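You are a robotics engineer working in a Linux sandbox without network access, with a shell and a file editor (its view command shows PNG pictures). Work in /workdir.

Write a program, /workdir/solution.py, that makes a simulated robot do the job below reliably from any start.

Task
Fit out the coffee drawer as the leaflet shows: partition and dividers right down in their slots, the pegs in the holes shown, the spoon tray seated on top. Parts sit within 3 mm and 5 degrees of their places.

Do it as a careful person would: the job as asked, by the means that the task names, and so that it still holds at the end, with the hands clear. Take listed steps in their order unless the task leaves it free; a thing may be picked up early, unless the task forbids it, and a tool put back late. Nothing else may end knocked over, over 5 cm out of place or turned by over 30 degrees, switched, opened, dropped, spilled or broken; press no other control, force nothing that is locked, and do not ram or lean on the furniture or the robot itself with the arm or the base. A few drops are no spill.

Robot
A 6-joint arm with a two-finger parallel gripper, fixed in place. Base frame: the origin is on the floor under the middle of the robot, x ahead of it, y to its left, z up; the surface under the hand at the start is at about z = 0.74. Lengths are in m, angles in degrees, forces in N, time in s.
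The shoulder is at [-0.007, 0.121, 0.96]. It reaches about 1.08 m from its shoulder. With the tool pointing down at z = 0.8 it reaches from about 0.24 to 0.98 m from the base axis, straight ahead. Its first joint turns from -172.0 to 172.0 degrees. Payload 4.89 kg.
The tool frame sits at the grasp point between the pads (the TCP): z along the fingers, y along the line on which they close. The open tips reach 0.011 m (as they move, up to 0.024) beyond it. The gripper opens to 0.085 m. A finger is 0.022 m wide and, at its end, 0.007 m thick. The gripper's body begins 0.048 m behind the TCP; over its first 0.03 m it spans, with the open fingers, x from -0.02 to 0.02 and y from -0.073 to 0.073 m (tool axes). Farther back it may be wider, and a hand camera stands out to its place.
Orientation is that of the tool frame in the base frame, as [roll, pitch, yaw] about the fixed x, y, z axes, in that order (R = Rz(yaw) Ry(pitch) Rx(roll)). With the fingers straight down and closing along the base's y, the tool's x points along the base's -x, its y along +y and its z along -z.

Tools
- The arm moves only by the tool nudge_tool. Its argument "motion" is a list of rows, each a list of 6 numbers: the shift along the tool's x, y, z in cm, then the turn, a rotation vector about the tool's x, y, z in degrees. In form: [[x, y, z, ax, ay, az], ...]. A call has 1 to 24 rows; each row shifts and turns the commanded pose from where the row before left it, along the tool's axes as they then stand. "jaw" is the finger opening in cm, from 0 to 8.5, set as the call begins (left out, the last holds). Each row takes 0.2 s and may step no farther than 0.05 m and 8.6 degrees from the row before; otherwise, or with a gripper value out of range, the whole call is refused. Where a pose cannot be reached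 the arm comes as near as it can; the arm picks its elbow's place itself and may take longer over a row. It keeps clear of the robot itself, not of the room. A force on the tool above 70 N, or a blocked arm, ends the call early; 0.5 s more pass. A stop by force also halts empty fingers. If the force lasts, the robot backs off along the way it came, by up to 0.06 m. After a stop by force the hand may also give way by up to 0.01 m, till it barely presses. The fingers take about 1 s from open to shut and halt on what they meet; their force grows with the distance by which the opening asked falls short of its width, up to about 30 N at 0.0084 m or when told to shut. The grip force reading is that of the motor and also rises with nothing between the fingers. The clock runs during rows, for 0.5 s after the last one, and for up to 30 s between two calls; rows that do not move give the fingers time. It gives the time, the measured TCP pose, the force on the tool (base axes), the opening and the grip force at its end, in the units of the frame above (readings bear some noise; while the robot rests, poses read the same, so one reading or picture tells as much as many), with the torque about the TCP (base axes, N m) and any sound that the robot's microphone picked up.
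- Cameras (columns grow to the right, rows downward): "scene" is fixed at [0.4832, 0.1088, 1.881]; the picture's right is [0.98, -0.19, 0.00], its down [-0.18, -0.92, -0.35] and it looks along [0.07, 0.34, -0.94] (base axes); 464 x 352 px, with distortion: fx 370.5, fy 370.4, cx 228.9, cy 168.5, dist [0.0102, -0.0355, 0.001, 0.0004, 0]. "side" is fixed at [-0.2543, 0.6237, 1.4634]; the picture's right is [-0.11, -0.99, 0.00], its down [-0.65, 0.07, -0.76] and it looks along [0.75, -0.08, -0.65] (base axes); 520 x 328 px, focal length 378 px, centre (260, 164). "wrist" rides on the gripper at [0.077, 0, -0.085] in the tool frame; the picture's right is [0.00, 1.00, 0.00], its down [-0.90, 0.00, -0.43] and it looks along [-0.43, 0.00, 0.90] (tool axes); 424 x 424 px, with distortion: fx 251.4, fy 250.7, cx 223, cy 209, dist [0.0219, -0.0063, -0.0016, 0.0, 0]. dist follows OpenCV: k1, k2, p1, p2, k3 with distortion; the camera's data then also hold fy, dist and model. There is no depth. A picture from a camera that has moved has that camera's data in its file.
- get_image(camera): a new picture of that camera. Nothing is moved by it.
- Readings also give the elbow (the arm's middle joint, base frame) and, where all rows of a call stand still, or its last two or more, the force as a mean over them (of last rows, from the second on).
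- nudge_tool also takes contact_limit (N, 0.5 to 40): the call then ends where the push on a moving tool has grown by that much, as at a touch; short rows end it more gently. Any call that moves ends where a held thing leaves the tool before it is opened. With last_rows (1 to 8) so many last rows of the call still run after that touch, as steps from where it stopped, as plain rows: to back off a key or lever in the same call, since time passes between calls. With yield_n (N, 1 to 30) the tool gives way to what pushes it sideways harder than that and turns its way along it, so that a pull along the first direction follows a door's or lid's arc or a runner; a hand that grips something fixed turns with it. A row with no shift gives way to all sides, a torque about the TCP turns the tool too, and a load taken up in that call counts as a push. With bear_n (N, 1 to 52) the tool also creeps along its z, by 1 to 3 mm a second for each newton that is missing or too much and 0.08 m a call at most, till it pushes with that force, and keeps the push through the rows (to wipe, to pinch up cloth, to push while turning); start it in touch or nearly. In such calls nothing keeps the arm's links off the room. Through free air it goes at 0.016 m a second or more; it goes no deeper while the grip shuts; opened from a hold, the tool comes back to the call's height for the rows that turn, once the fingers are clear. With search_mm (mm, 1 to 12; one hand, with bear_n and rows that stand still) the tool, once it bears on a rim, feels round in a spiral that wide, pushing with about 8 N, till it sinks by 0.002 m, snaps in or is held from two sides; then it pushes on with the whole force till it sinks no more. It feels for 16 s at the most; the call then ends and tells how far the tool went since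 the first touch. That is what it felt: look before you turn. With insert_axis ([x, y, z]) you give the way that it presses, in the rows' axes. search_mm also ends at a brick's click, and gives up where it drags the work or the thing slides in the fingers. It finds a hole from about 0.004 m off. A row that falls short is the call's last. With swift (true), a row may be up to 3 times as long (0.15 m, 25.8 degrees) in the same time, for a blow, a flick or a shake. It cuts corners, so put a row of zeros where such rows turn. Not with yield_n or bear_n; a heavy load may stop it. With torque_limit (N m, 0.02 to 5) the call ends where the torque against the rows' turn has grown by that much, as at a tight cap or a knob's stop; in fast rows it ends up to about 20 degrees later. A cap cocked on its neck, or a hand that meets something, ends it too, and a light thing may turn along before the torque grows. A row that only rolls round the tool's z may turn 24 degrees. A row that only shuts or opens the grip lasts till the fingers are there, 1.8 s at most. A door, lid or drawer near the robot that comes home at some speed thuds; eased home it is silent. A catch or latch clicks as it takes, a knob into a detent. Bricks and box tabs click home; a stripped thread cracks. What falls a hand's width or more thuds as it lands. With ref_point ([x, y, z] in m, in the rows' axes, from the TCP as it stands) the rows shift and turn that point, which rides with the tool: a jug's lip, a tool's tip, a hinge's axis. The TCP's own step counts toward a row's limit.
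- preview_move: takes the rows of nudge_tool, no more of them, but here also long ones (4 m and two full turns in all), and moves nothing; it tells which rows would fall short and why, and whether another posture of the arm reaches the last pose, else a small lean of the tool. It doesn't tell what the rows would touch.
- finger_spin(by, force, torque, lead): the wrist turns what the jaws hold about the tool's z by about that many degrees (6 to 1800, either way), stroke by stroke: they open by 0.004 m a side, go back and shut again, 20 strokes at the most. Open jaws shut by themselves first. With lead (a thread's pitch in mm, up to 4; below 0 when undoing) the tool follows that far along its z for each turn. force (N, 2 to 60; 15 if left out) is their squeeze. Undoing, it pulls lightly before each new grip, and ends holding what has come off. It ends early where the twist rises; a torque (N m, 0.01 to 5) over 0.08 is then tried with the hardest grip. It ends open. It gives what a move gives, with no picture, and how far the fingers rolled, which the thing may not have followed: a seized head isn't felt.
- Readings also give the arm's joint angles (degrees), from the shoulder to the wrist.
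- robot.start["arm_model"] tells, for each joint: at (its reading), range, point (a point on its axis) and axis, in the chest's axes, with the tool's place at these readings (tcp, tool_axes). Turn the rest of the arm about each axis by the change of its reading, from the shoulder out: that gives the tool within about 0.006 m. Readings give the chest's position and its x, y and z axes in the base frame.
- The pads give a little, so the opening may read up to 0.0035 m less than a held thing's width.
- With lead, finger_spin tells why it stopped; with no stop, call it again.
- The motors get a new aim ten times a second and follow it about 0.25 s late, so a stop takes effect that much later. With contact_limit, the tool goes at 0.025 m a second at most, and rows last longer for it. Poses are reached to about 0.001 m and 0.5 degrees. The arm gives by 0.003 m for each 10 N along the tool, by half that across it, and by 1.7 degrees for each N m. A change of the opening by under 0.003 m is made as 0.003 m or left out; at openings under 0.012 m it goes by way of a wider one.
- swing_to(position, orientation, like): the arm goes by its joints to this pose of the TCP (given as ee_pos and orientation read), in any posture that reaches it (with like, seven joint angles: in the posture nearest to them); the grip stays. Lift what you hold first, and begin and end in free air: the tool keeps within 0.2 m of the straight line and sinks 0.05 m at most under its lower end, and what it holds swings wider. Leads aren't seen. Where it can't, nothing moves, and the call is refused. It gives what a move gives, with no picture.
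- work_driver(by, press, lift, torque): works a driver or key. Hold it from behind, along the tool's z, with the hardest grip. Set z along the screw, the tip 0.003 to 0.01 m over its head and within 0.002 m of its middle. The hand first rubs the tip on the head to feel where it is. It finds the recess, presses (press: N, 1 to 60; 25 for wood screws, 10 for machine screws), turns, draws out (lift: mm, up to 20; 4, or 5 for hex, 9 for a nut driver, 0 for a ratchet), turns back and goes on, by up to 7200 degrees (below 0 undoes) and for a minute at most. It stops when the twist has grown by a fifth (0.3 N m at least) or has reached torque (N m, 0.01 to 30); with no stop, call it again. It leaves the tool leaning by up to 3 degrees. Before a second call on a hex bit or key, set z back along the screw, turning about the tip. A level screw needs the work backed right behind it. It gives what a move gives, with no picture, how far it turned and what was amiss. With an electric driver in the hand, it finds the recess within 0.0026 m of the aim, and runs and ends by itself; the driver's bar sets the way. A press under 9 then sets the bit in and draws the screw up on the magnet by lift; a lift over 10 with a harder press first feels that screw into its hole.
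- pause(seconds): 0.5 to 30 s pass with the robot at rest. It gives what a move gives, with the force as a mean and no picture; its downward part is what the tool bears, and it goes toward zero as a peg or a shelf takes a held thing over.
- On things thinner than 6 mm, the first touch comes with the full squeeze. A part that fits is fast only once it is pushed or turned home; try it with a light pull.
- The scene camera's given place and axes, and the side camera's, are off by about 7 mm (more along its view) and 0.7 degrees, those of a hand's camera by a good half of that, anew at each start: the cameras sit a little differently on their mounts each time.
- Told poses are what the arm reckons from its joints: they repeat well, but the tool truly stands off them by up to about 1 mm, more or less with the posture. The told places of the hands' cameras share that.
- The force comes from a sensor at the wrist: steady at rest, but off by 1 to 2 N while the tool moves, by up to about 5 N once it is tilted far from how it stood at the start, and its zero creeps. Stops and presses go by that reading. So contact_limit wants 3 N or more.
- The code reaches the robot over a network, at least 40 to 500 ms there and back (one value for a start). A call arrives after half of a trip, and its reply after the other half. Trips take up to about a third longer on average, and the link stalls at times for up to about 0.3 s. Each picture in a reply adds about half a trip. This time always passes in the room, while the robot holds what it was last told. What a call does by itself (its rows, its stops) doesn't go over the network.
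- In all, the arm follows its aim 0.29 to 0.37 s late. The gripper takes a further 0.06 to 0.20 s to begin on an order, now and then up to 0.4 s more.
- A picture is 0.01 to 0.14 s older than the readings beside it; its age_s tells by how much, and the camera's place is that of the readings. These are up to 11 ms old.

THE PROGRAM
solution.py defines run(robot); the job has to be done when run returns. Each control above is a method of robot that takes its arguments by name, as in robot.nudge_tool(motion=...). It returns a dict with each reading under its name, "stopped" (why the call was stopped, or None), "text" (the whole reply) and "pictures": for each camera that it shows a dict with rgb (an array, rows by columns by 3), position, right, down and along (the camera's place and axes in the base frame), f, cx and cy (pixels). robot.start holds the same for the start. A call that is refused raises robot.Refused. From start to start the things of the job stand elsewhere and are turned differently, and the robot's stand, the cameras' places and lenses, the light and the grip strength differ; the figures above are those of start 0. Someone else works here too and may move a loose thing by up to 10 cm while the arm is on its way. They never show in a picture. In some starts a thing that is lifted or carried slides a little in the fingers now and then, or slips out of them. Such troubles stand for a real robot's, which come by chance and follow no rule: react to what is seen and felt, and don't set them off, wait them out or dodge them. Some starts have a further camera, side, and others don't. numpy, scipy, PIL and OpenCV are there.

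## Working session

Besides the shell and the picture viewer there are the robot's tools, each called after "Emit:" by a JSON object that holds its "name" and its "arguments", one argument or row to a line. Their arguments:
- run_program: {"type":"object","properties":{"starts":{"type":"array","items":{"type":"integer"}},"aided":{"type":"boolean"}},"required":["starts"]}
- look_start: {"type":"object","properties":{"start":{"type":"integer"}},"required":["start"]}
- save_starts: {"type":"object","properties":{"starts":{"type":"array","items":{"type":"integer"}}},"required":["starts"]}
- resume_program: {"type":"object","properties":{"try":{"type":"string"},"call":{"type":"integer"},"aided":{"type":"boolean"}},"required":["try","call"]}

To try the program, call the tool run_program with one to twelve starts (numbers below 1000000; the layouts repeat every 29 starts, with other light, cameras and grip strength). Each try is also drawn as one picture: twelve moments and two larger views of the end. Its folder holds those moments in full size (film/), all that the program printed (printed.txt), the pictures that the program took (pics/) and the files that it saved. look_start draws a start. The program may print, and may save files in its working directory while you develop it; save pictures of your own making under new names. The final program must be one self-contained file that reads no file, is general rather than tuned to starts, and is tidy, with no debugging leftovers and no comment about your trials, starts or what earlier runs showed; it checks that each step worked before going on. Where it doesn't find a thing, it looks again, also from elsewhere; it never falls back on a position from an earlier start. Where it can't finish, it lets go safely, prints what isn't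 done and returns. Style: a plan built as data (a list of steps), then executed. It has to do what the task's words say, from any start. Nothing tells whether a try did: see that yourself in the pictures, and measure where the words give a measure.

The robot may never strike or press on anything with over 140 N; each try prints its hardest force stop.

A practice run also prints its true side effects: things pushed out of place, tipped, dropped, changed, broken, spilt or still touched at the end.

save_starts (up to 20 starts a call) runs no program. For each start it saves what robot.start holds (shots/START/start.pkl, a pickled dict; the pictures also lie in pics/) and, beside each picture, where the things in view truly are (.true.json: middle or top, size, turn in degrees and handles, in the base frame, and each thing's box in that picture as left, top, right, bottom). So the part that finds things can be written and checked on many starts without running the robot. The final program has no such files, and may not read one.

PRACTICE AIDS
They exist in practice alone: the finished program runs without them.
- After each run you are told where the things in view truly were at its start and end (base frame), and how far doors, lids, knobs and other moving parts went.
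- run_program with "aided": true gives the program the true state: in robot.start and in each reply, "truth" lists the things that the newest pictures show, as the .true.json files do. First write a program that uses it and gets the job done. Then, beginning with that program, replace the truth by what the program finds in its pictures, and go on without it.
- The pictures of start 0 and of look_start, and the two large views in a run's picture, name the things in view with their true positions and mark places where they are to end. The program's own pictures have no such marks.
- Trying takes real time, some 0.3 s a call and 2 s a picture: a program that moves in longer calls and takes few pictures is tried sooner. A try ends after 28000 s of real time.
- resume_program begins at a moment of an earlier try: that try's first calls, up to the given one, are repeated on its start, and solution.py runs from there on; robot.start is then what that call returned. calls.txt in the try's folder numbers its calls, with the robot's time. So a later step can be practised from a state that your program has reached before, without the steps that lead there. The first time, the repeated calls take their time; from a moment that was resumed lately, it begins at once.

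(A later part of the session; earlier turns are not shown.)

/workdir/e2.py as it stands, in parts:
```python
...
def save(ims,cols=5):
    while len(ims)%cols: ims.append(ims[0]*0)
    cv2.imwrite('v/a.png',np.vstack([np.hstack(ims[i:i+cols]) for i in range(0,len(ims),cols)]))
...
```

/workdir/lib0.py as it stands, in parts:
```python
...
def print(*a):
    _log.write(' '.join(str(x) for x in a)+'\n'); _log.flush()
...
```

View /workdir/runs/050_start91/film.png

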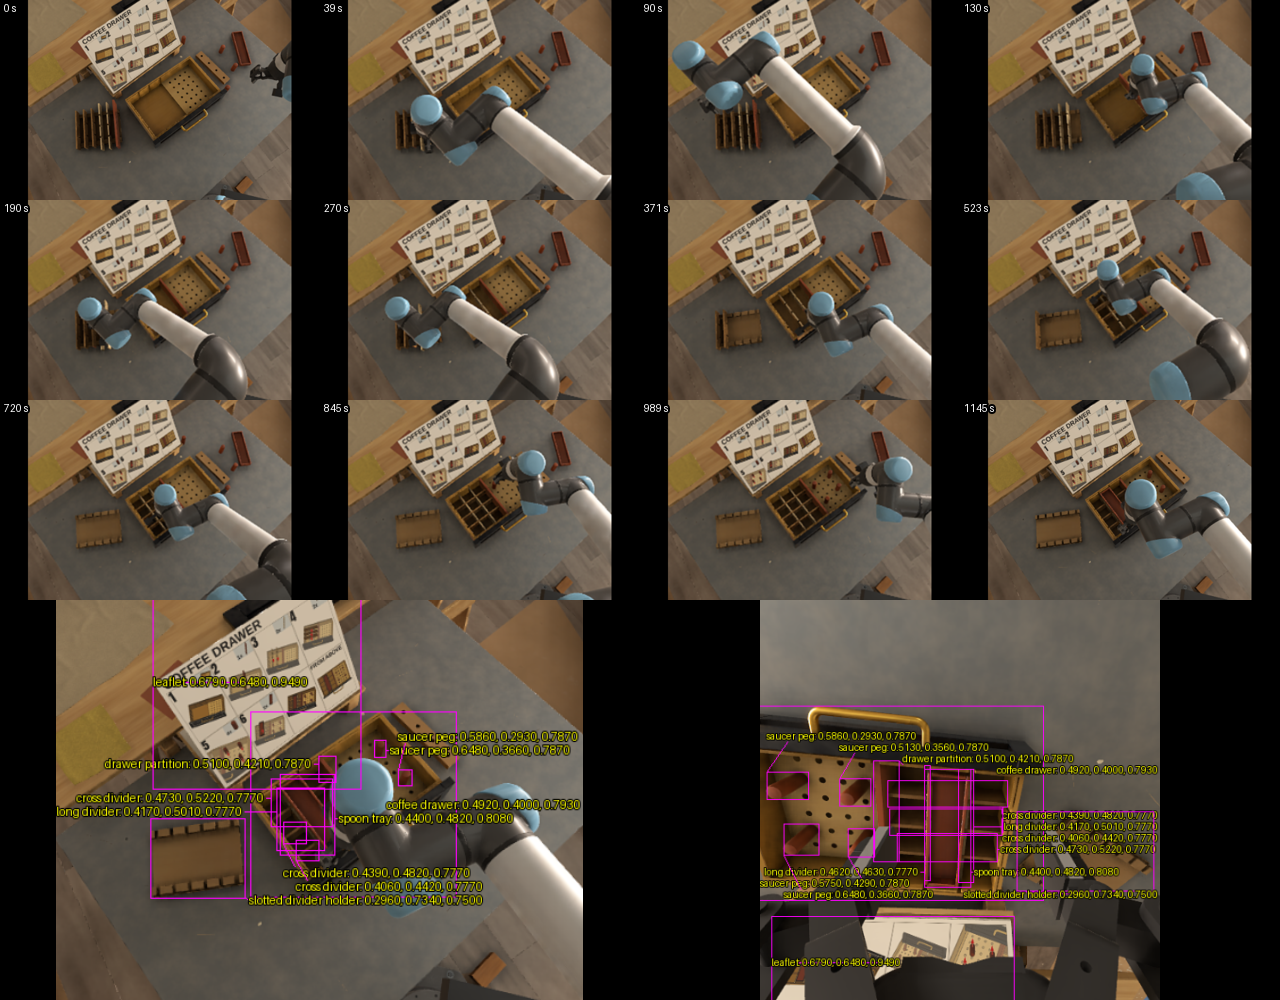

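```bash
cd /workdir && for s in $(seq 85 96); do echo "== $s  $(md5sum < runs/050_start$s/solution.py | cut -c1-8)"; cat runs/050_start$s/printed.txt; echo; tail -1 runs/050_start$s/calls.txt | cut -c1-160; done; ls runs/050_start91/film; ls
```

```text
== 85  add0c74d
The drawer is fitted out.

460 1116.8 s nudge_tool
== 86  add0c74d
The drawer is fitted out.

468 1048.2 s nudge_tool
== 87  add0c74d
The drawer is fitted out.

439 1003.9 s nudge_tool
== 88  add0c74d
The drawer is fitted out.

433 910.1 s nudge_tool
== 89  add0c74d
The drawer is fitted out.

401 1042.7 s nudge_tool
== 90  add0c74d
The drawer is fitted out.

398 907.8 s nudge_tool
== 91  add0c74d
front cross divider: stopped in row 3: the held thing left the tool; the commanded pose is now the measured one
front cross divider: stopped in row 3: the held thing left the tool; the commanded pose is now the measured one
back left peg: stopped in row 5: the held thing left the tool; the commanded pose is now the measured one
front right peg: stopped in row 1: the held thing left the tool; the commanded pose is now the measured one
The drawer is fitted out.

536 1144.8 s nudge_tool
== 92  add0c74d
back left peg: stopped in row 3: the held thing left the tool; the commanded pose is now the measured one
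front right peg: stopped in row 15: the held thing left the tool; the commanded pose is now the measured one
front right peg: the peg is not where it was
The drawer is fitted out.

532 1293.3 s nudge_tool
== 93  add0c74d
left long divider: stopped in row 3: the held thing left the tool; the commanded pose is now the measured one
The drawer is fitted out.

456 980.1 s nudge_tool
== 94  add0c74d
The drawer is fitted out.

428 926.3 s nudge_tool
== 95  add0c74d
The drawer is fitted out.

433 953.4 s nudge_tool
== 96  add0c74d
The drawer is fitted out.

435 922.1 s nudge_tool
00_0s.png
01_39s.png
02_90s.png
03_130s.png
04_190s.png
05_270s.png
06_371s.png
07_523s.png
08_720s.png
09_845s.png
10_989s.png
11_1145s.png
a1.py
a2.py
a3.py
a4.py
a5.py
a6.py
a7.py
a8.py
body.py
build.py
cam.py
col.py
col2.py
core.py
dd.py
dev.py
devhead.py
dr.sh
e1.py
e10.py
e11.py
e12.py
e13.py
e14.py
e15.py
e16.py
e17.py
e18.py
e19.py
e2.py
e20.py
e3.py
e4.py
e5.py
e6.py
e7.py
e8.py
e9.py
ed.py
ev.sh
final_v1.py
final_v2.py
final_v3.py
final_v4.py
found.pkl
geo1.py
geo2.py
geo3.py
geo4.py
ih.py
lg.py
lib0.py
lint.py
mont.py
off.py
p.py
p1.py
p2.py
pics
q.py
runs
shots
sm.py
solution.py
src
src_v1
src_v2
src_v3
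src_v4
src_v5
src_v6
src_v7
src_v8
src_v9
start0
t1.py
t10.py
t11.py
t12.py
t13.py
t14.py
t2.py
t3.py
t4.py
t5.py
t6.py
t7.py
t8.py
t9.py
tab.py
up.py
v
x0.pkl
x0f.pkl
x1.py
x1f.pkl
x2.py
x3.py
x3f.pkl
x4.py
x5.py
x6.py
x7.py
x_drift.py
x_drop.py
x_ends.py
x_ins.py
x_move.py
x_plate.py
x_probe.py
x_survey.py
```

```bash
cd /workdir && sed -n 1,170p solution.py
```

```text
"""Fits out the coffee drawer as its leaflet shows.

Lengths are in metres, angles in degrees, poses are 4x4 matrices.  The drawer's frame has its
origin under the middle of the hole grid, x to the drawer's right and y to its back.
"""
import heapq
from collections import namedtuple
from contextlib import suppress
from dataclasses import dataclass
from functools import cache, cached_property, partial
from itertools import product

import cv2
import numpy as np
from numpy.linalg import inv, norm
from scipy.ndimage import map_coordinates
from scipy.optimize import least_squares
from scipy.spatial.transform import Rotation


# ------------------------------------------------------------------------------------ geometry

UP = np.array([0.0, 0.0, 1.0])


def shift(x=0.0, y=0.0, z=0.0):
    pose = np.eye(4)
    pose[:3, 3] = x, y, z
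    return pose


def turn(x=0.0, y=0.0, z=0.0):
    pose = np.eye(4)
    pose[:3, :3] = cv2.Rodrigues(np.radians([x, y, z], dtype=float))[0]
    return pose


def level_pose(x, y, z, yaw):
    return shift(x, y, z) @ turn(z=yaw)


def hand_pose(position, heading, tilt=0.0):
    """The tool pointing down, its camera looking along heading, leaning that way by tilt."""
    return shift(*position) @ turn(z=heading) @ turn(y=180 - tilt)


def nudged(pose, change):
    return pose @ shift(*change[:3]) @ turn(*change[3:6])


def moved(pose, points):
    return np.asarray(points, float) @ pose[:3, :3].T + pose[:3, 3]


def yaw_of(pose):
    return np.degrees(np.arctan2(pose[1, 0], pose[0, 0]))


def turn_of(pose):
    return Rotation.from_matrix(pose[:3, :3]).as_rotvec(degrees=True)


def wrapped(angle):
    return (angle + 180) % 360 - 180


def apart(a, b):
    """Distance and angle between two poses."""
    step = inv(a) @ b
    return norm(step[:3, 3]), norm(turn_of(step))


def lattice(xs, ys, zs):
    return np.array(list(product(*map(np.atleast_1d, (xs, ys, zs)))), float)


def ring(radius, z, count=24):
    angles = np.arange(count) * 2 * np.pi / count
    return np.c_[radius * np.cos(angles), radius * np.sin(angles), np.full(count, z)]


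def between(start, goal, step=0.01, swing=3.0, eased=False):
    """Poses on the straight way from start (left out) to goal."""
    distance, angle = apart(start, goal)
    count = int(np.ceil(max(distance / step, angle / swing, 1) * (1.5 if eased else 1)))
    share = np.arange(1, count + 1) / count
    if eased:
        share = share * share * (3 - 2 * share)
    rotation = turn_of(inv(start) @ goal)
    poses = np.tile(np.eye(4), (count, 1, 1))
    turns = Rotation.from_rotvec(np.outer(share, rotation), degrees=True).as_matrix()
    poses[:, :3, :3] = start[:3, :3] @ turns
    poses[:, :3, 3] = start[:3, 3] + np.outer(share, goal[:3, 3] - start[:3, 3])
    return poses


class Box(namedtuple("Box", "pose half")):
    SIGNS = lattice((-1, 1), (-1, 1), (-1, 1))

    @staticmethod
    def spanning(xs, ys, zs):
        limits = np.array([xs, ys, zs], float)
        return Box(shift(*limits.mean(1)), abs(limits[:, 1] - limits[:, 0]) / 2)

    def at(self, pose):
        return Box(pose @ self.pose, self.half)

    @property
    def corners(self):
        return moved(self.pose, self.SIGNS * self.half)

    def distance(self, points):
        beyond = abs(moved(inv(self.pose), points)) - self.half
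        return norm(np.maximum(beyond, 0), axis=-1) + np.minimum(beyond.max(-1), 0)

    def entry(self, eye, points):
        """At what share of its way to each point a ray from eye meets the box."""
        back = inv(self.pose)
        eye = moved(back, eye)
        rays = moved(back, points) - eye + 1e-12
        a, b = (-self.half - eye) / rays, (self.half - eye) / rays
        enter, leave = np.minimum(a, b).max(-1), np.maximum(a, b).min(-1)
        return np.where((enter < leave) & (enter > 0), enter, np.inf)


def placed(boxes, pose):
    return [box.at(pose) for box in boxes]


# ------------------------------------------------------------------------------------- the kit

TABLE_Z, FLOOR_Z, BOARD_Z, RIM_Z, PANEL_Z = 0.740, 0.752, 0.7645, 0.826, 0.846
RACK_Z, RACK_PITCH, RAIL_WIDTH, RAIL_OPENING = 0.746, 0.036, 0.022, 0.040
HOLE_PITCH, HOLE_RADIUS = 0.032, 0.0049
HOLES = lattice((np.arange(4) - 1.5) * HOLE_PITCH, (np.arange(6) - 2.5) * HOLE_PITCH, BOARD_Z)
PEG_RADIUS, PEG_BODY, PIN_RADIUS, PIN_LENGTH = 0.011, 0.058, 0.0048, 0.011
TRAY_FEET = 0.008

WALL_BOXES = [Box.spanning(*limits) for limits in (
    ((-0.2845, -0.2727), (-0.117, 0.117), (TABLE_Z, RIM_Z)),
    ((0.0875, 0.0995), (-0.117, 0.117), (TABLE_Z, RIM_Z)),
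    ((-0.2845, 0.0995), (0.105, 0.117), (TABLE_Z, RIM_Z)),
    ((-0.2845, 0.0995), (-0.117, -0.105), (TABLE_Z, RIM_Z)),
    ((-0.2765, 0.0915), (-0.117, -0.109), (TABLE_Z, 0.837)),
    ((-0.2975, 0.1125), (-0.137, -0.117), (TABLE_Z, PANEL_Z)),
    ((-0.160, -0.025), (-0.172, -0.137), (0.785, 0.836)))]
FLOOR_BOX = Box.spanning((-0.2845, 0.0995), (-0.117, 0.117), (TABLE_Z, FLOOR_Z))
BOARD_BOX = Box.spanning((-0.086, 0.0875), (-0.105, 0.105), (TABLE_Z, BOARD_Z))
DRAWER_BOXES = WALL_BOXES + [FLOOR_BOX, BOARD_BOX]
RACK_BASE = Box.spanning((-0.080, 0.080), (-0.105, 0.105), (TABLE_Z, RACK_Z))
RACK_RAILS = [Box.spanning((side * 0.058, side * 0.080), (-0.105, 0.105), (TABLE_Z, 0.760)) for side in (-1, 1)]
SHEET, SHEET_SIZE = shift(z=0.8204) @ turn(x=60), (0.420, 0.297)
LEAFLET_BOXES = [Box.spanning((-0.213, 0.213), (0, 0.300), (-0.15, 0.003)).at(SHEET),
                 Box.spanning((-0.215, 0.215), (-0.016, 0.230), (TABLE_Z, 0.823))]

# The table round the drawer: the part of it where plates may lie, and all of it.
PLATE_GROUND = Box.spanning((-0.68, 0.47), (-0.41, 0.28), (TABLE_Z, 0.76))
LOOSE_GROUND = Box.spanning((-0.66, 0.55), (-0.45, 0.38), (TABLE_Z, 0.80))


@dataclass(frozen=True)
class Kind:
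    """A sort of part.  Its frame lies in the middle of its main body, z up as it is fitted."""
    name: str
    size: tuple
    colour: str
    notches: tuple = ()
    notched_side: int = 0

    @property
```

Emit:
{"name": "run_program", "arguments": {
  "starts": [97,98,99,100,101,102,103,104,105,106,107,108]
}}

```text
start 97: the program ran to its end; ended at 913 s after 404 calls; force stops 0; side effects: none; picture: runs/051_start97/film.png
truly, at the start (base frame, m): coffee drawer middle [0.584, 0.493, 0.793], turned -37.0 degrees; drawer partition middle [0.318, 0.602, 0.781], turned 57.0 degrees; long divider middle [0.287, 0.621, 0.771], turned 57.0 degrees; long divider middle [0.257, 0.641, 0.771], turned 57.0 degrees; cross divider middle [0.227, 0.661, 0.771], turned 57.0 degrees; cross divider middle [0.197, 0.68, 0.771], turned 57.0 degrees; cross divider middle [0.167, 0.7, 0.771], turned 57.0 degrees; saucer peg middle [0.658, 0.133, 0.774], turned -23.0 degrees; saucer peg middle [0.8, 0.311, 0.783], turned -35.0 degrees; saucer peg middle [0.831, 0.355, 0.783], turned -35.0 degrees; saucer peg middle [0.918, 0.445, 0.774], turned 22.0 degrees; spoon tray middle [0.836, 0.124, 0.754], turned -124.0 degrees; slotted divider holder middle [0.242, 0.651, 0.75], turned -33.0 degrees
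truly, at the end (base frame, m): coffee drawer middle [0.584, 0.493, 0.793], turned -37.0 degrees; drawer partition middle [0.601, 0.516, 0.787], turned 53.0 degrees; long divider middle [0.549, 0.554, 0.777], turned 53.0 degrees; long divider middle [0.502, 0.59, 0.777], turned 53.0 degrees; cross divider middle [0.525, 0.572, 0.777], turned -37.0 degrees; cross divider middle [0.557, 0.613, 0.777], turned -37.0 degrees; cross divider middle [0.494, 0.53, 0.777], turned -37.0 degrees; saucer peg middle [0.607, 0.451, 0.787], turned -24.0 degrees; saucer peg middle [0.665, 0.527, 0.787], turned -50.0 degrees; saucer peg middle [0.741, 0.469, 0.787], turned -65.0 degrees; saucer peg middle [0.683, 0.392, 0.787], turned -53.0 degrees; spoon tray middle [0.525, 0.572, 0.808], turned -37.0 degrees; slotted divider holder middle [0.242, 0.65, 0.75], turned -33.0 degrees
The drawer is fitted out.

start 98: the program ran to its end; ended at 925 s after 424 calls; force stops 0; side effects: none; picture: runs/051_start98/film.png
truly, at the start (base frame, m): coffee drawer middle [0.584, 0.493, 0.793], turned -37.0 degrees; drawer partition middle [0.348, 0.649, 0.781], turned 61.0 degrees; long divider middle [0.316, 0.667, 0.771], turned 61.0 degrees; long divider middle [0.285, 0.684, 0.771], turned 61.0 degrees; cross divider middle [0.253, 0.701, 0.771], turned 61.0 degrees; cross divider middle [0.222, 0.719, 0.771], turned 61.0 degrees; cross divider middle [0.19, 0.736, 0.771], turned 61.0 degrees; saucer peg middle [0.7, 0.21, 0.774], turned 139.0 degrees; saucer peg middle [0.811, 0.314, 0.783], turned -48.0 degrees; saucer peg middle [0.851, 0.35, 0.783], turned -48.0 degrees; saucer peg middle [0.916, 0.493, 0.774], turned -41.0 degrees; spoon tray middle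 [0.988, 0.282, 0.754], turned -82.0 degrees; slotted divider holder middle [0.269, 0.693, 0.75], turned -29.0 degrees
truly, at the end (base frame, m): coffee drawer middle [0.583, 0.493, 0.793], turned -37.0 degrees; drawer partition middle [0.6, 0.515, 0.787], turned 53.0 degrees; long divider middle [0.549, 0.554, 0.777], turned 53.0 degrees; long divider middle [0.502, 0.589, 0.777], turned 53.0 degrees; cross divider middle [0.525, 0.571, 0.777], turned -37.0 degrees; cross divider middle [0.557, 0.613, 0.777], turned -37.0 degrees; cross divider middle [0.494, 0.53, 0.777], turned -37.0 degrees; saucer peg middle [0.606, 0.45, 0.787], turned 123.0 degrees; saucer peg middle [0.664, 0.527, 0.787], turned -67.0 degrees; saucer peg middle [0.741, 0.469, 0.787], turned -80.0 degrees; saucer peg middle [0.683, 0.392, 0.787], turned 179.0 degrees; spoon tray middle [0.525, 0.571, 0.808], turned -37.0 degrees; slotted divider holder middle [0.269, 0.693, 0.75], turned -29.0 degrees
spoon tray: the spoon tray is not where it was
The drawer is fitted out.

start 99: the program ran to its end; ended at 1001 s after 438 calls; force stops 0; side effects: none; picture: runs/051_start99/film.png
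truly, at the start (base frame, m): coffee drawer middle [0.465, -0.568, 0.793], turned -132.0 degrees; drawer partition middle [0.557, -0.288, 0.781], turned -40.0 degrees; long divider middle [0.58, -0.26, 0.771], turned -40.0 degrees; long divider middle [0.604, -0.233, 0.771], turned -40.0 degrees; cross divider middle [0.627, -0.205, 0.771], turned -40.0 degrees; cross divider middle [0.65, -0.178, 0.771], turned -40.0 degrees; cross divider middle [0.673, -0.15, 0.771], turned -40.0 degrees; saucer peg middle [0.311, -0.737, 0.751], turned 85.0 degrees; saucer peg middle [0.247, -0.729, 0.783], turned -146.0 degrees; saucer peg middle [0.277, -0.774, 0.783], turned -146.0 degrees; saucer peg middle [0.466, -0.944, 0.774], turned 174.0 degrees; spoon tray middle [0.259, -1.001, 0.754], turned 31.0 degrees; slotted divider holder middle [0.615, -0.219, 0.75], turned -130.0 degrees
truly, at the end (base frame, m): coffee drawer middle [0.465, -0.567, 0.793], turned -132.0 degrees; drawer partition middle [0.485, -0.586, 0.787], turned -42.0 degrees; long divider middle [0.529, -0.538, 0.777], turned -42.0 degrees; long divider middle [0.568, -0.495, 0.777], turned -42.0 degrees; cross divider middle [0.549, -0.516, 0.777], turned -132.0 degrees; cross divider middle [0.587, -0.552, 0.777], turned -132.0 degrees; cross divider middle [0.51, -0.482, 0.777], turned -132.0 degrees; saucer peg middle [0.356, -0.657, 0.787], turned -14.0 degrees; saucer peg middle [0.427, -0.722, 0.787], turned -177.0 degrees; saucer peg middle [0.491, -0.651, 0.787], turned -162.0 degrees; saucer peg middle [0.42, -0.586, 0.787], turned -52.0 degrees; spoon tray middle [0.548, -0.516, 0.808], turned 48.0 degrees; slotted divider holder middle [0.615, -0.219, 0.75], turned -130.0 degrees
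The drawer is fitted out.

start 100: the program ran to its end; ended at 940 s after 410 calls; force stops 0; side effects: none; picture: runs/051_start100/film.png
truly, at the start (base frame, m): coffee drawer middle [0.575, 0.482, 0.793], turned -40.0 degrees; drawer partition middle [0.293, 0.584, 0.781], turned 44.0 degrees; long divider middle [0.268, 0.61, 0.771], turned 44.0 degrees; long divider middle [0.244, 0.636, 0.771], turned 44.0 degrees; cross divider middle [0.219, 0.662, 0.771], turned 44.0 degrees; cross divider middle [0.194, 0.688, 0.771], turned 44.0 degrees; cross divider middle [0.169, 0.714, 0.771], turned 44.0 degrees; saucer peg middle [0.649, 0.169, 0.774], turned -114.0 degrees; saucer peg middle [0.788, 0.308, 0.783], turned -37.0 degrees; saucer peg middle [0.821, 0.351, 0.783], turned -37.0 degrees; saucer peg middle [0.924, 0.462, 0.774], turned -157.0 degrees; spoon tray middle [0.894, 0.184, 0.754], turned 54.0 degrees; drilled peg block middle [0.805, 0.33, 0.75], turned -37.0 degrees
truly, at the end (base frame, m): coffee drawer middle [0.575, 0.48, 0.793], turned -40.0 degrees; drawer partition middle [0.593, 0.502, 0.787], turned 50.0 degrees; long divider middle [0.543, 0.543, 0.777], turned 50.0 degrees; long divider middle [0.498, 0.581, 0.777], turned 50.0 degrees; cross divider middle [0.521, 0.562, 0.777], turned -40.0 degrees; cross divider middle [0.554, 0.601, 0.777], turned -40.0 degrees; cross divider middle [0.487, 0.522, 0.777], turned -40.0 degrees; saucer peg middle [0.73, 0.448, 0.787], turned -144.0 degrees; saucer peg middle [0.657, 0.51, 0.787], turned -52.0 degrees; saucer peg middle [0.595, 0.436, 0.787], turned -52.0 degrees; saucer peg middle [0.669, 0.375, 0.787], turned 112.0 degrees; spoon tray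 middle [0.521, 0.562, 0.808], turned 140.0 degrees; slotted divider holder middle [0.231, 0.649, 0.75], turned -46.0 degrees
The drawer is fitted out.

start 101: the program ran to its end; ended at 1061 s after 480 calls; force stops 0; side effects: none; picture: runs/051_start101/film.png
truly, at the start (base frame, m): coffee drawer middle [0.637, 0.406, 0.793], turned -38.0 degrees; drawer partition middle [0.453, 0.602, 0.781], turned 34.0 degrees; long divider middle [0.434, 0.632, 0.771], turned 34.0 degrees; long divider middle [0.414, 0.662, 0.771], turned 34.0 degrees; cross divider middle [0.394, 0.692, 0.771], turned 34.0 degrees; cross divider middle [0.374, 0.722, 0.771], turned 34.0 degrees; cross divider middle [0.354, 0.752, 0.771], turned 34.0 degrees; saucer peg middle [0.86, 0.153, 0.774], turned 133.0 degrees; saucer peg middle [0.85, 0.237, 0.783], turned -40.0 degrees; saucer peg middle [0.966, 0.211, 0.774], turned 3.0 degrees; saucer peg middle [0.993, 0.299, 0.774], turned -20.0 degrees; spoon tray middle [0.877, 0.076, 0.754], turned 131.0 degrees; slotted divider holder middle [0.404, 0.677, 0.75], turned -56.0 degrees
truly, at the end (base frame, m): coffee drawer middle [0.637, 0.405, 0.793], turned -38.0 degrees; drawer partition middle [0.654, 0.427, 0.787], turned 52.0 degrees; long divider middle [0.603, 0.467, 0.777], turned 52.0 degrees; long divider middle [0.556, 0.503, 0.777], turned 52.0 degrees; cross divider middle [0.579, 0.485, 0.777], turned -38.0 degrees; cross divider middle [0.611, 0.526, 0.777], turned -38.0 degrees; cross divider middle [0.548, 0.444, 0.777], turned -38.0 degrees; saucer peg middle [0.718, 0.438, 0.787], turned 134.0 degrees; saucer peg middle [0.794, 0.38, 0.787], turned -70.0 degrees; saucer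 peg middle [0.735, 0.303, 0.787], turned -58.0 degrees; saucer peg middle [0.659, 0.363, 0.787], turned 115.0 degrees; spoon tray middle [0.58, 0.486, 0.808], turned 143.0 degrees
front cross divider: stopped in row 3: the held thing left the tool; the commanded pose is now the measured one
spoon tray: the spoon tray is not where it was
The drawer is fitted out.

start 102: the program ran to its end; ended at 860 s after 409 calls; force stops 0; side effects: none; picture: runs/051_start102/film.png
truly, at the start (base frame, m): coffee drawer middle [0.62, 0.458, 0.793], turned -44.0 degrees; drawer partition middle [0.36, 0.608, 0.781], turned 36.0 degrees; long divider middle [0.339, 0.637, 0.771], turned 36.0 degrees; long divider middle [0.317, 0.666, 0.771], turned 36.0 degrees; cross divider middle [0.296, 0.695, 0.771], turned 36.0 degrees; cross divider middle [0.275, 0.724, 0.771], turned 36.0 degrees; cross divider middle [0.253, 0.753, 0.771], turned 36.0 degrees; saucer peg middle [0.638, 0.156, 0.774], turned -63.0 degrees; saucer peg middle [0.824, 0.301, 0.783], turned -43.0 degrees; saucer peg middle [0.86, 0.34, 0.783], turned -43.0 degrees; saucer peg middle [0.931, 0.344, 0.774], turned -7.0 degrees; spoon tray middle [0.984, 0.25, 0.754], turned 120.0 degrees; slotted divider holder middle [0.307, 0.68, 0.75], turned -54.0 degrees
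truly, at the end (base frame, m): coffee drawer middle [0.619, 0.458, 0.793], turned -44.0 degrees; drawer partition middle [0.639, 0.478, 0.787], turned 46.0 degrees; long divider middle [0.593, 0.523, 0.777], turned 46.0 degrees; long divider middle [0.55, 0.564, 0.777], turned 46.0 degrees; cross divider middle [0.572, 0.543, 0.777], turned -44.0 degrees; cross divider middle [0.608, 0.58, 0.777], turned -44.0 degrees; cross divider middle [0.535, 0.506, 0.777], turned -44.0 degrees; saucer peg middle [0.704, 0.481, 0.787], turned -77.0 degrees; saucer peg middle [0.773, 0.414, 0.787], turned -73.0 degrees; saucer peg middle [0.637, 0.413, 0.787], turned -58.0 degrees; saucer peg middle [0.706, 0.346, 0.787], turned -80.0 degrees; spoon tray middle [0.572, 0.544, 0.808], turned 136.0 degrees
The drawer is fitted out.

start 103: the program ran to its end; ended at 1011 s after 446 calls; force stops 0; side effects: none; picture: runs/051_start103/film.png
truly, at the start (base frame, m): coffee drawer middle [0.719, -0.051, 0.793], turned -89.0 degrees; drawer partition middle [0.721, 0.213, 0.781], turned 18.0 degrees; long divider middle [0.71, 0.247, 0.771], turned 18.0 degrees; long divider middle [0.699, 0.281, 0.771], turned 18.0 degrees; cross divider middle [0.688, 0.315, 0.771], turned 18.0 degrees; cross divider middle [0.677, 0.35, 0.771], turned 18.0 degrees; cross divider middle [0.665, 0.384, 0.771], turned 18.0 degrees; saucer peg middle [0.536, -0.308, 0.774], turned -17.0 degrees; saucer peg middle [0.756, -0.328, 0.783], turned -91.0 degrees; saucer peg middle [0.837, -0.39, 0.751], turned -168.0 degrees; saucer peg middle [1.011, -0.315, 0.774], turned -174.0 degrees; spoon tray middle [0.727, -0.506, 0.754], turned -122.0 degrees
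truly, at the end (base frame, m): coffee drawer middle [0.719, -0.051, 0.793], turned -89.0 degrees; drawer partition middle [0.746, -0.051, 0.787], turned 1.0 degrees; long divider middle [0.746, 0.014, 0.777], turned 1.0 degrees; long divider middle [0.745, 0.072, 0.777], turned 1.0 degrees; cross divider middle [0.745, 0.043, 0.777], turned -89.0 degrees; cross divider middle [0.797, 0.044, 0.777], turned -89.0 degrees; cross divider middle [0.694, 0.042, 0.777], turned -89.0 degrees; saucer peg middle [0.797, -0.19, 0.787], turned -46.0 degrees; saucer peg middle [0.795, -0.094, 0.787], turned -106.0 degrees; saucer peg middle [0.701, -0.192, 0.787], turned 91.0 degrees; saucer peg middle [0.7, -0.096, 0.787], turned -71.0 degrees; spoon tray middle [0.745, 0.042, 0.808], turned -89.0 degrees; slotted divider holder middle [0.693, 0.298, 0.75], turned -72.0 degrees
The drawer is fitted out.

start 104: the program ran to its end; ended at 952 s after 442 calls; force stops 0; side effects: none; picture: runs/051_start104/film.png
truly, at the start (base frame, m): coffee drawer middle [0.513, 0.422, 0.793], turned -37.0 degrees; drawer partition middle [0.227, 0.543, 0.781], turned 21.0 degrees; long divider middle [0.214, 0.577, 0.771], turned 21.0 degrees; long divider middle [0.201, 0.611, 0.771], turned 21.0 degrees; cross divider middle [0.188, 0.644, 0.771], turned 21.0 degrees; cross divider middle [0.175, 0.678, 0.771], turned 21.0 degrees; cross divider middle [0.162, 0.712, 0.771], turned 21.0 degrees; saucer peg middle [0.541, 0.09, 0.774], turned 17.0 degrees; saucer peg middle [0.75, 0.257, 0.783], turned -34.0 degrees; saucer peg middle [0.828, 0.267, 0.751], turned -125.0 degrees; saucer peg middle [0.867, 0.374, 0.774], turned -2.0 degrees; spoon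 tray middle [0.789, 0.119, 0.754], turned 130.0 degrees; drilled peg block middle [0.766, 0.279, 0.75], turned -34.0 degrees; leaflet middle [0.681, 0.645, 0.949], turned -37.0 degrees
truly, at the end (base frame, m): coffee drawer middle [0.512, 0.421, 0.793], turned -37.0 degrees; drawer partition middle [0.529, 0.442, 0.787], turned 53.0 degrees; long divider middle [0.478, 0.482, 0.777], turned 53.0 degrees; long divider middle [0.431, 0.518, 0.777], turned 53.0 degrees; cross divider middle [0.454, 0.5, 0.777], turned -38.0 degrees; cross divider middle [0.486, 0.541, 0.777], turned -37.0 degrees; cross divider middle [0.423, 0.458, 0.777], turned -37.0 degrees; saucer peg middle [0.67, 0.396, 0.787], turned 7.0 degrees; saucer peg middle [0.535, 0.378, 0.787], turned -49.0 degrees; saucer peg middle [0.611, 0.319, 0.787], turned 111.0 degrees; saucer peg middle [0.593, 0.454, 0.787], turned -17.0 degrees; spoon tray middle [0.455, 0.5, 0.808], turned 143.0 degrees; slotted divider holder middle [0.195, 0.627, 0.75], turned -69.0 degrees; leaflet middle [0.681, 0.645, 0.949], turned -37.0 degrees
The drawer is fitted out.

start 105: the program ran to its end; ended at 1101 s after 518 calls; force stops 0; side effects: none; picture: runs/051_start105/film.png
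truly, at the start (base frame, m): coffee drawer middle [0.564, 0.478, 0.793], turned -39.0 degrees; drawer partition middle [0.395, 0.698, 0.781], turned 58.0 degrees; long divider middle [0.364, 0.717, 0.771], turned 58.0 degrees; long divider middle [0.334, 0.736, 0.771], turned 58.0 degrees; cross divider middle [0.303, 0.755, 0.771], turned 58.0 degrees; cross divider middle [0.272, 0.774, 0.771], turned 58.0 degrees; cross divider middle [0.242, 0.793, 0.771], turned 58.0 degrees; saucer peg middle [0.743, 0.273, 0.774], turned 7.0 degrees; saucer peg middle [0.859, 0.377, 0.783], turned -40.0 degrees; saucer peg middle [0.893, 0.419, 0.783], turned -40.0 degrees; saucer peg middle [0.911, 0.365, 0.774], turned 128.0 degrees; spoon tray middle [0.93, 0.203, 0.754], turned -87.0 degrees
truly, at the end (base frame, m): coffee drawer middle [0.564, 0.479, 0.793], turned -39.0 degrees; drawer partition middle [0.582, 0.5, 0.787], turned 51.0 degrees; long divider middle [0.531, 0.541, 0.777], turned 51.0 degrees; long divider middle [0.485, 0.578, 0.777], turned 51.0 degrees; cross divider middle [0.508, 0.559, 0.777], turned -39.0 degrees; cross divider middle [0.541, 0.599, 0.777], turned -39.0 degrees; cross divider middle [0.476, 0.518, 0.777], turned -39.0 degrees; saucer peg middle [0.646, 0.509, 0.787], turned -8.0 degrees; saucer peg middle [0.72, 0.449, 0.787], turned -80.0 degrees; saucer peg middle [0.585, 0.435, 0.787], turned 96.0 degrees; saucer peg middle [0.66, 0.374, 0.787], turned 52.0 degrees; spoon tray middle [0.508, 0.559, 0.808], turned -39.0 degrees
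front cross divider: stopped in row 14: the held thing left the tool; the commanded pose is now the measured one
The drawer is fitted out.

start 106: the program ran to its end; ended at 927 s after 400 calls; force stops 0; side effects: none; picture: runs/051_start106/film.png
truly, at the start (base frame, m): coffee drawer middle [0.557, 0.469, 0.793], turned -47.0 degrees; drawer partition middle [0.317, 0.605, 0.781], turned 54.0 degrees; long divider middle [0.288, 0.626, 0.771], turned 54.0 degrees; long divider middle [0.258, 0.647, 0.771], turned 54.0 degrees; cross divider middle [0.229, 0.668, 0.771], turned 54.0 degrees; cross divider middle [0.2, 0.689, 0.771], turned 54.0 degrees; cross divider middle [0.171, 0.71, 0.771], turned 54.0 degrees; saucer peg middle [0.766, 0.16, 0.774], turned -137.0 degrees; saucer peg middle [0.766, 0.295, 0.783], turned -37.0 degrees; saucer peg middle [0.84, 0.319, 0.774], turned -25.0 degrees; saucer peg middle [0.913, 0.508, 0.774], turned 173.0 degrees; spoon tray middle [0.948, 0.255, 0.754], turned 87.0 degrees
truly, at the end (base frame, m): coffee drawer middle [0.557, 0.469, 0.793], turned -47.0 degrees; drawer partition middle [0.577, 0.488, 0.787], turned 43.0 degrees; long divider middle [0.533, 0.535, 0.777], turned 43.0 degrees; long divider middle [0.493, 0.578, 0.777], turned 43.0 degrees; cross divider middle [0.513, 0.556, 0.777], turned -47.0 degrees; cross divider middle [0.55, 0.592, 0.777], turned -46.0 degrees; cross divider middle [0.475, 0.521, 0.777], turned -46.0 degrees; saucer peg middle [0.643, 0.488, 0.787], turned -152.0 degrees; saucer peg middle [0.708, 0.418, 0.787], turned -83.0 degrees; saucer peg middle [0.572, 0.423, 0.787], turned -55.0 degrees; saucer peg middle [0.638, 0.353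, 0.787], turned -7.0 degrees; spoon tray middle [0.513, 0.556, 0.808], turned 133.0 degrees; slotted divider holder middle [0.244, 0.657, 0.75], turned -36.0 degrees
The drawer is fitted out.

start 107: the program ran to its end; ended at 971 s after 398 calls; force stops 0; side effects: none; picture: runs/051_start107/film.png
truly, at the start (base frame, m): coffee drawer middle [0.513, 0.427, 0.793], turned -40.0 degrees; drawer partition middle [0.203, 0.495, 0.781], turned 33.0 degrees; long divider middle [0.183, 0.525, 0.771], turned 33.0 degrees; long divider middle [0.164, 0.555, 0.771], turned 33.0 degrees; cross divider middle [0.144, 0.586, 0.771], turned 33.0 degrees; cross divider middle [0.125, 0.616, 0.771], turned 33.0 degrees; cross divider middle [0.105, 0.646, 0.771], turned 33.0 degrees; saucer peg middle [0.655, 0.109, 0.774], turned 120.0 degrees; saucer peg middle [0.789, 0.201, 0.774], turned 70.0 degrees; saucer peg middle [0.75, 0.281, 0.783], turned -37.0 degrees; saucer peg middle [0.816, 0.247, 0.774], turned -138.0 degrees; spoon tray middle [0.795, 0.041, 0.754], turned -74.0 degrees; slotted divider holder middle [0.154, 0.571, 0.75], turned -57.0 degrees; leaflet middle [0.681, 0.645, 0.949], turned -37.0 degrees
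truly, at the end (base frame, m): coffee drawer middle [0.513, 0.427, 0.793], turned -40.0 degrees; drawer partition middle [0.531, 0.448, 0.787], turned 50.0 degrees; long divider middle [0.481, 0.49, 0.777], turned 50.0 degrees; long divider middle [0.437, 0.528, 0.777], turned 50.0 degrees; cross divider middle [0.459, 0.509, 0.777], turned -40.0 degrees; cross divider middle [0.493, 0.549, 0.777], turned -40.0 degrees; cross divider middle [0.425, 0.469, 0.777], turned -40.0 degrees; saucer peg middle [0.607, 0.321, 0.787], turned 105.0 degrees; saucer peg middle [0.533, 0.383, 0.787], turned 55.0 degrees; saucer peg middle [0.669, 0.394, 0.787], turned -67.0 degrees; saucer peg middle [0.596, 0.456, 0.787], turned -153.0 degrees; spoon tray middle [0.459, 0.509, 0.808], turned -40.0 degrees; slotted divider holder middle [0.154, 0.57, 0.75], turned -57.0 degrees; leaflet middle [0.681, 0.645, 0.949], turned -37.0 degrees
The drawer is fitted out.

start 108: the program ran to its end; ended at 951 s after 441 calls; force stops 0; side effects: none; picture: runs/051_start108/film.png
truly, at the start (base frame, m): coffee drawer middle [0.548, 0.387, 0.793], turned -37.0 degrees; drawer partition middle [0.308, 0.561, 0.781], turned 80.0 degrees; long divider middle [0.272, 0.567, 0.771], turned 80.0 degrees; long divider middle [0.237, 0.573, 0.771], turned 80.0 degrees; cross divider middle [0.202, 0.58, 0.771], turned 80.0 degrees; cross divider middle [0.166, 0.586, 0.771], turned 80.0 degrees; cross divider middle [0.131, 0.592, 0.771], turned 80.0 degrees; saucer peg middle [0.651, 0.036, 0.774], turned -100.0 degrees; saucer peg middle [0.767, 0.167, 0.783], turned -48.0 degrees; saucer peg middle [0.808, 0.202, 0.783], turned -48.0 degrees; saucer peg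 middle [0.759, 0.244, 0.774], turned 136.0 degrees; spoon tray middle [0.858, 0.111, 0.754], turned 136.0 degrees; leaflet middle [0.716, 0.61, 0.949], turned -37.0 degrees; slotted divider holder middle [0.219, 0.577, 0.75], turned -10.0 degrees
truly, at the end (base frame, m): coffee drawer middle [0.548, 0.387, 0.793], turned -37.0 degrees; drawer partition middle [0.565, 0.41, 0.787], turned 53.0 degrees; long divider middle [0.513, 0.448, 0.777], turned 53.0 degrees; long divider middle [0.467, 0.484, 0.777], turned 53.0 degrees; cross divider middle [0.49, 0.466, 0.777], turned -37.0 degrees; cross divider middle [0.522, 0.507, 0.777], turned -37.0 degrees; cross divider middle [0.459, 0.424, 0.777], turned -37.0 degrees; saucer peg middle [0.706, 0.363, 0.787], turned -113.0 degrees; saucer peg middle [0.571, 0.345, 0.787], turned -47.0 degrees; saucer peg middle [0.648, 0.286, 0.787], turned -63.0 degrees; saucer peg middle [0.629, 0.421, 0.787], turned 120.0 degrees; spoon tray middle [0.49, 0.467, 0.808], turned 143.0 degrees; slotted divider holder middle [0.219, 0.577, 0.75], turned -10.0 degrees; leaflet middle [0.716, 0.61, 0.949], turned -37.0 degrees
The drawer is fitted out.
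```

```bash
cd /workdir && cat > check51.py <<'EOF'
import numpy as np
from scipy.optimize import least_squares, linear_sum_assignment
# start: drawer at start (x,y), drawer at end (x,y,yaw), partition, 2 long, 3 cross (x,y,yaw), 4 pegs (x,y), tray (x,y,yaw); mm
D = {
97:((584,493),(584,493,-37),[(601,516,53),(549,554,53),(502,590,53),(525,572,-37),(557,613,-37),(494,530,-37),(607,451),(665,527),(741,469),(683,392),(525,572,-37)]),
98:((584,493),(583,493,-37),[(600,515,53),(549,554,53),(502,589,53),(525,571,-37),(557,613,-37),(494,530,-37),(606,450),(664,527),(741,469),(683,392),(525,571,-37)]),
99:((465,-568),(465,-567,-132),[(485,-586,-42),(529,-538,-42),(568,-495,-42),(549,-516,-132),(587,-552,-132),(510,-482,-132),(356,-657),(427,-722),(491,-651),(420,-586),(548,-516,48)]),
100:((575,482),(575,480,-40),[(593,502,50),(543,543,50),(498,581,50),(521,562,-40),(554,601,-40),(487,522,-40),(730,448),(657,510),(595,436),(669,375),(521,562,140)]),
101:((637,406),(637,405,-38),[(654,427,52),(603,467,52),(556,503,52),(579,485,-38),(611,526,-38),(548,444,-38),(718,438),(794,380),(735,303),(659,363),(580,486,143)]),
102:((620,458),(619,458,-44),[(639,478,46),(593,523,46),(550,564,46),(572,543,-44),(608,580,-44),(535,506,-44),(704,481),(773,414),(637,413),(706,346),(572,544,136)]),
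103:((719,-51),(719,-51,-89),[(746,-51,1),(746,14,1),(745,72,1),(745,43,-89),(797,44,-89),(694,42,-89),(797,-190),(795,-94),(701,-192),(700,-96),(745,42,-89)]),
104:((513,422),(512,421,-37),[(529,442,53),(478,482,53),(431,518,53),(454,500,-38),(486,541,-37),(423,458,-37),(670,396),(535,378),(611,319),(593,454),(455,500,143)]),
105:((564,478),(564,479,-39),[(582,500,51),(531,541,51),(485,578,51),(508,559,-39),(541,599,-39),(476,518,-39),(646,509),(720,449),(585,435),(660,374),(508,559,-39)]),
106:((557,469),(557,469,-47),[(577,488,43),(533,535,43),(493,578,43),(513,556,-47),(550,592,-46),(475,521,-46),(643,488),(708,418),(572,423),(638,353),(513,556,133)]),
107:((513,427),(513,427,-40),[(531,448,50),(481,490,50),(437,528,50),(459,509,-40),(493,549,-40),(425,469,-40),(607,321),(533,383),(669,394),(596,456),(459,509,-40)]),
108:((548,387),(548,387,-37),[(565,410,53),(513,448,53),(467,484,53),(490,466,-37),(522,507,-37),(459,424,-37),(706,363),(571,345),(648,286),(629,421),(490,467,143)]),
}
N = np.array([(-92.4,0),(-156.7,0),(-214.7,0),(-185.7,0),(-185.7,52),(-185.7,-52),(48,48),(48,-48),(-48,48),(-48,-48),(-185.7,0)]) - (-92.7,-27)
Y = [90,90,90,0,0,0,None,None,None,None,0]
worst = 0
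for s,(d0,d1,parts) in D.items():
    a = np.radians(d1[2]); R = np.array([[np.cos(a),-np.sin(a)],[np.sin(a),np.cos(a)]])
    P = (np.array([p[:2] for p in parts]) - d1[:2]) @ R
    err = np.zeros(11)
    for g in ([0],[1,2],[3,4,5],[6,7,8,9],[10]):
        C = np.linalg.norm(P[g][:,None]-N[g][None],axis=2); i,j = linear_sum_assignment(C); err[g] = C[i,j]
    ang = max(abs((p[2]-d1[2]-y+90)%180-90) for p,y in zip(parts,Y) if y is not None)
    worst = max(worst, err.max())
    print(s, 'offsets mm', np.round(err,1), 'max turn', ang, 'drawer moved', round(np.hypot(*(np.array(d0)-d1[:2])),1))
print('worst', round(worst,1))
EOF
python3 check51.py; md5sum solution.py runs/051_start105/solution.py
python3 - <<'EOF'
from PIL import Image
ims=[Image.open(f'/workdir/runs/051_start{s}/film.png').crop((740,600,1180,1000)) for s in range(97,109)]
W=Image.new('RGB',(440*4,400*3))
for i,m in enumerate(ims): W.paste(m,((i%4)*440,(i//4)*400))
W.save('/workdir/v/ends51.png')
EOF
```

```text
97 offsets mm [1.7 0.9 2.2 1.8 1.  1.2 1.7 1.  0.9 0.9 1.8] max turn 0 drawer moved 0.0
98 offsets mm [0.8 1.3 1.  0.5 1.2 1.  0.7 1.  0.9 0.5 0.5] max turn 0 drawer moved 1.0
99 offsets mm [0.7 1.2 1.4 1.7 1.6 1.6 0.9 0.5 0.6 0.5 0.7] max turn 0 drawer moved 1.0
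100 offsets mm [1.6 1.2 2.1 1.5 0.9 1.5 1.4 1.4 1.1 1.6 1.5] max turn 0 drawer moved 2.0
101 offsets mm [0.9 1.3 2.2 2.  2.  1.5 1.5 2.5 1.2 2.1 2.5] max turn 1 drawer moved 1.0
102 offsets mm [1.3 1.7 1.8 1.5 1.2 1.4 0.8 0.7 1.2 0.9 2.3] max turn 0 drawer moved 1.0
103 offsets mm [0.2 1.2 1.3 0.8 0.9 1.7 0.7 0.4 0.5 1.2 0.8] max turn 0 drawer moved 0.0
104 offsets mm [0.6 1.3 2.  1.5 1.2 1.  0.5 0.7 0.9 0.2 1.8] max turn 1 drawer moved 1.4
105 offsets mm [0.8 0.8 1.7 0.9 0.4 0.1 0.2 0.6 0.7 0.2 0.9] max turn 0 drawer moved 1.0
106 offsets mm [0.8 0.8 1.5 0.7 1.7 1.1 0.9 0.8 1.  1.3 0.7] max turn 1 drawer moved 0.0
107 offsets mm [0.7 1.2 1.9 1.5 1.8 1.5 0.6 1.1 0.  0.6 1.5] max turn 0 drawer moved 0.0
108 offsets mm [1.7 0.9 2.  1.5 1.2 1.  0.9 1.7 0.5 1.  2.5] max turn 0 drawer moved 0.0
worst 2.5
add0c74d291b6749774ccf8d63dba3e3  solution.py
add0c74d291b6749774ccf8d63dba3e3  runs/051_start105/solution.py
```

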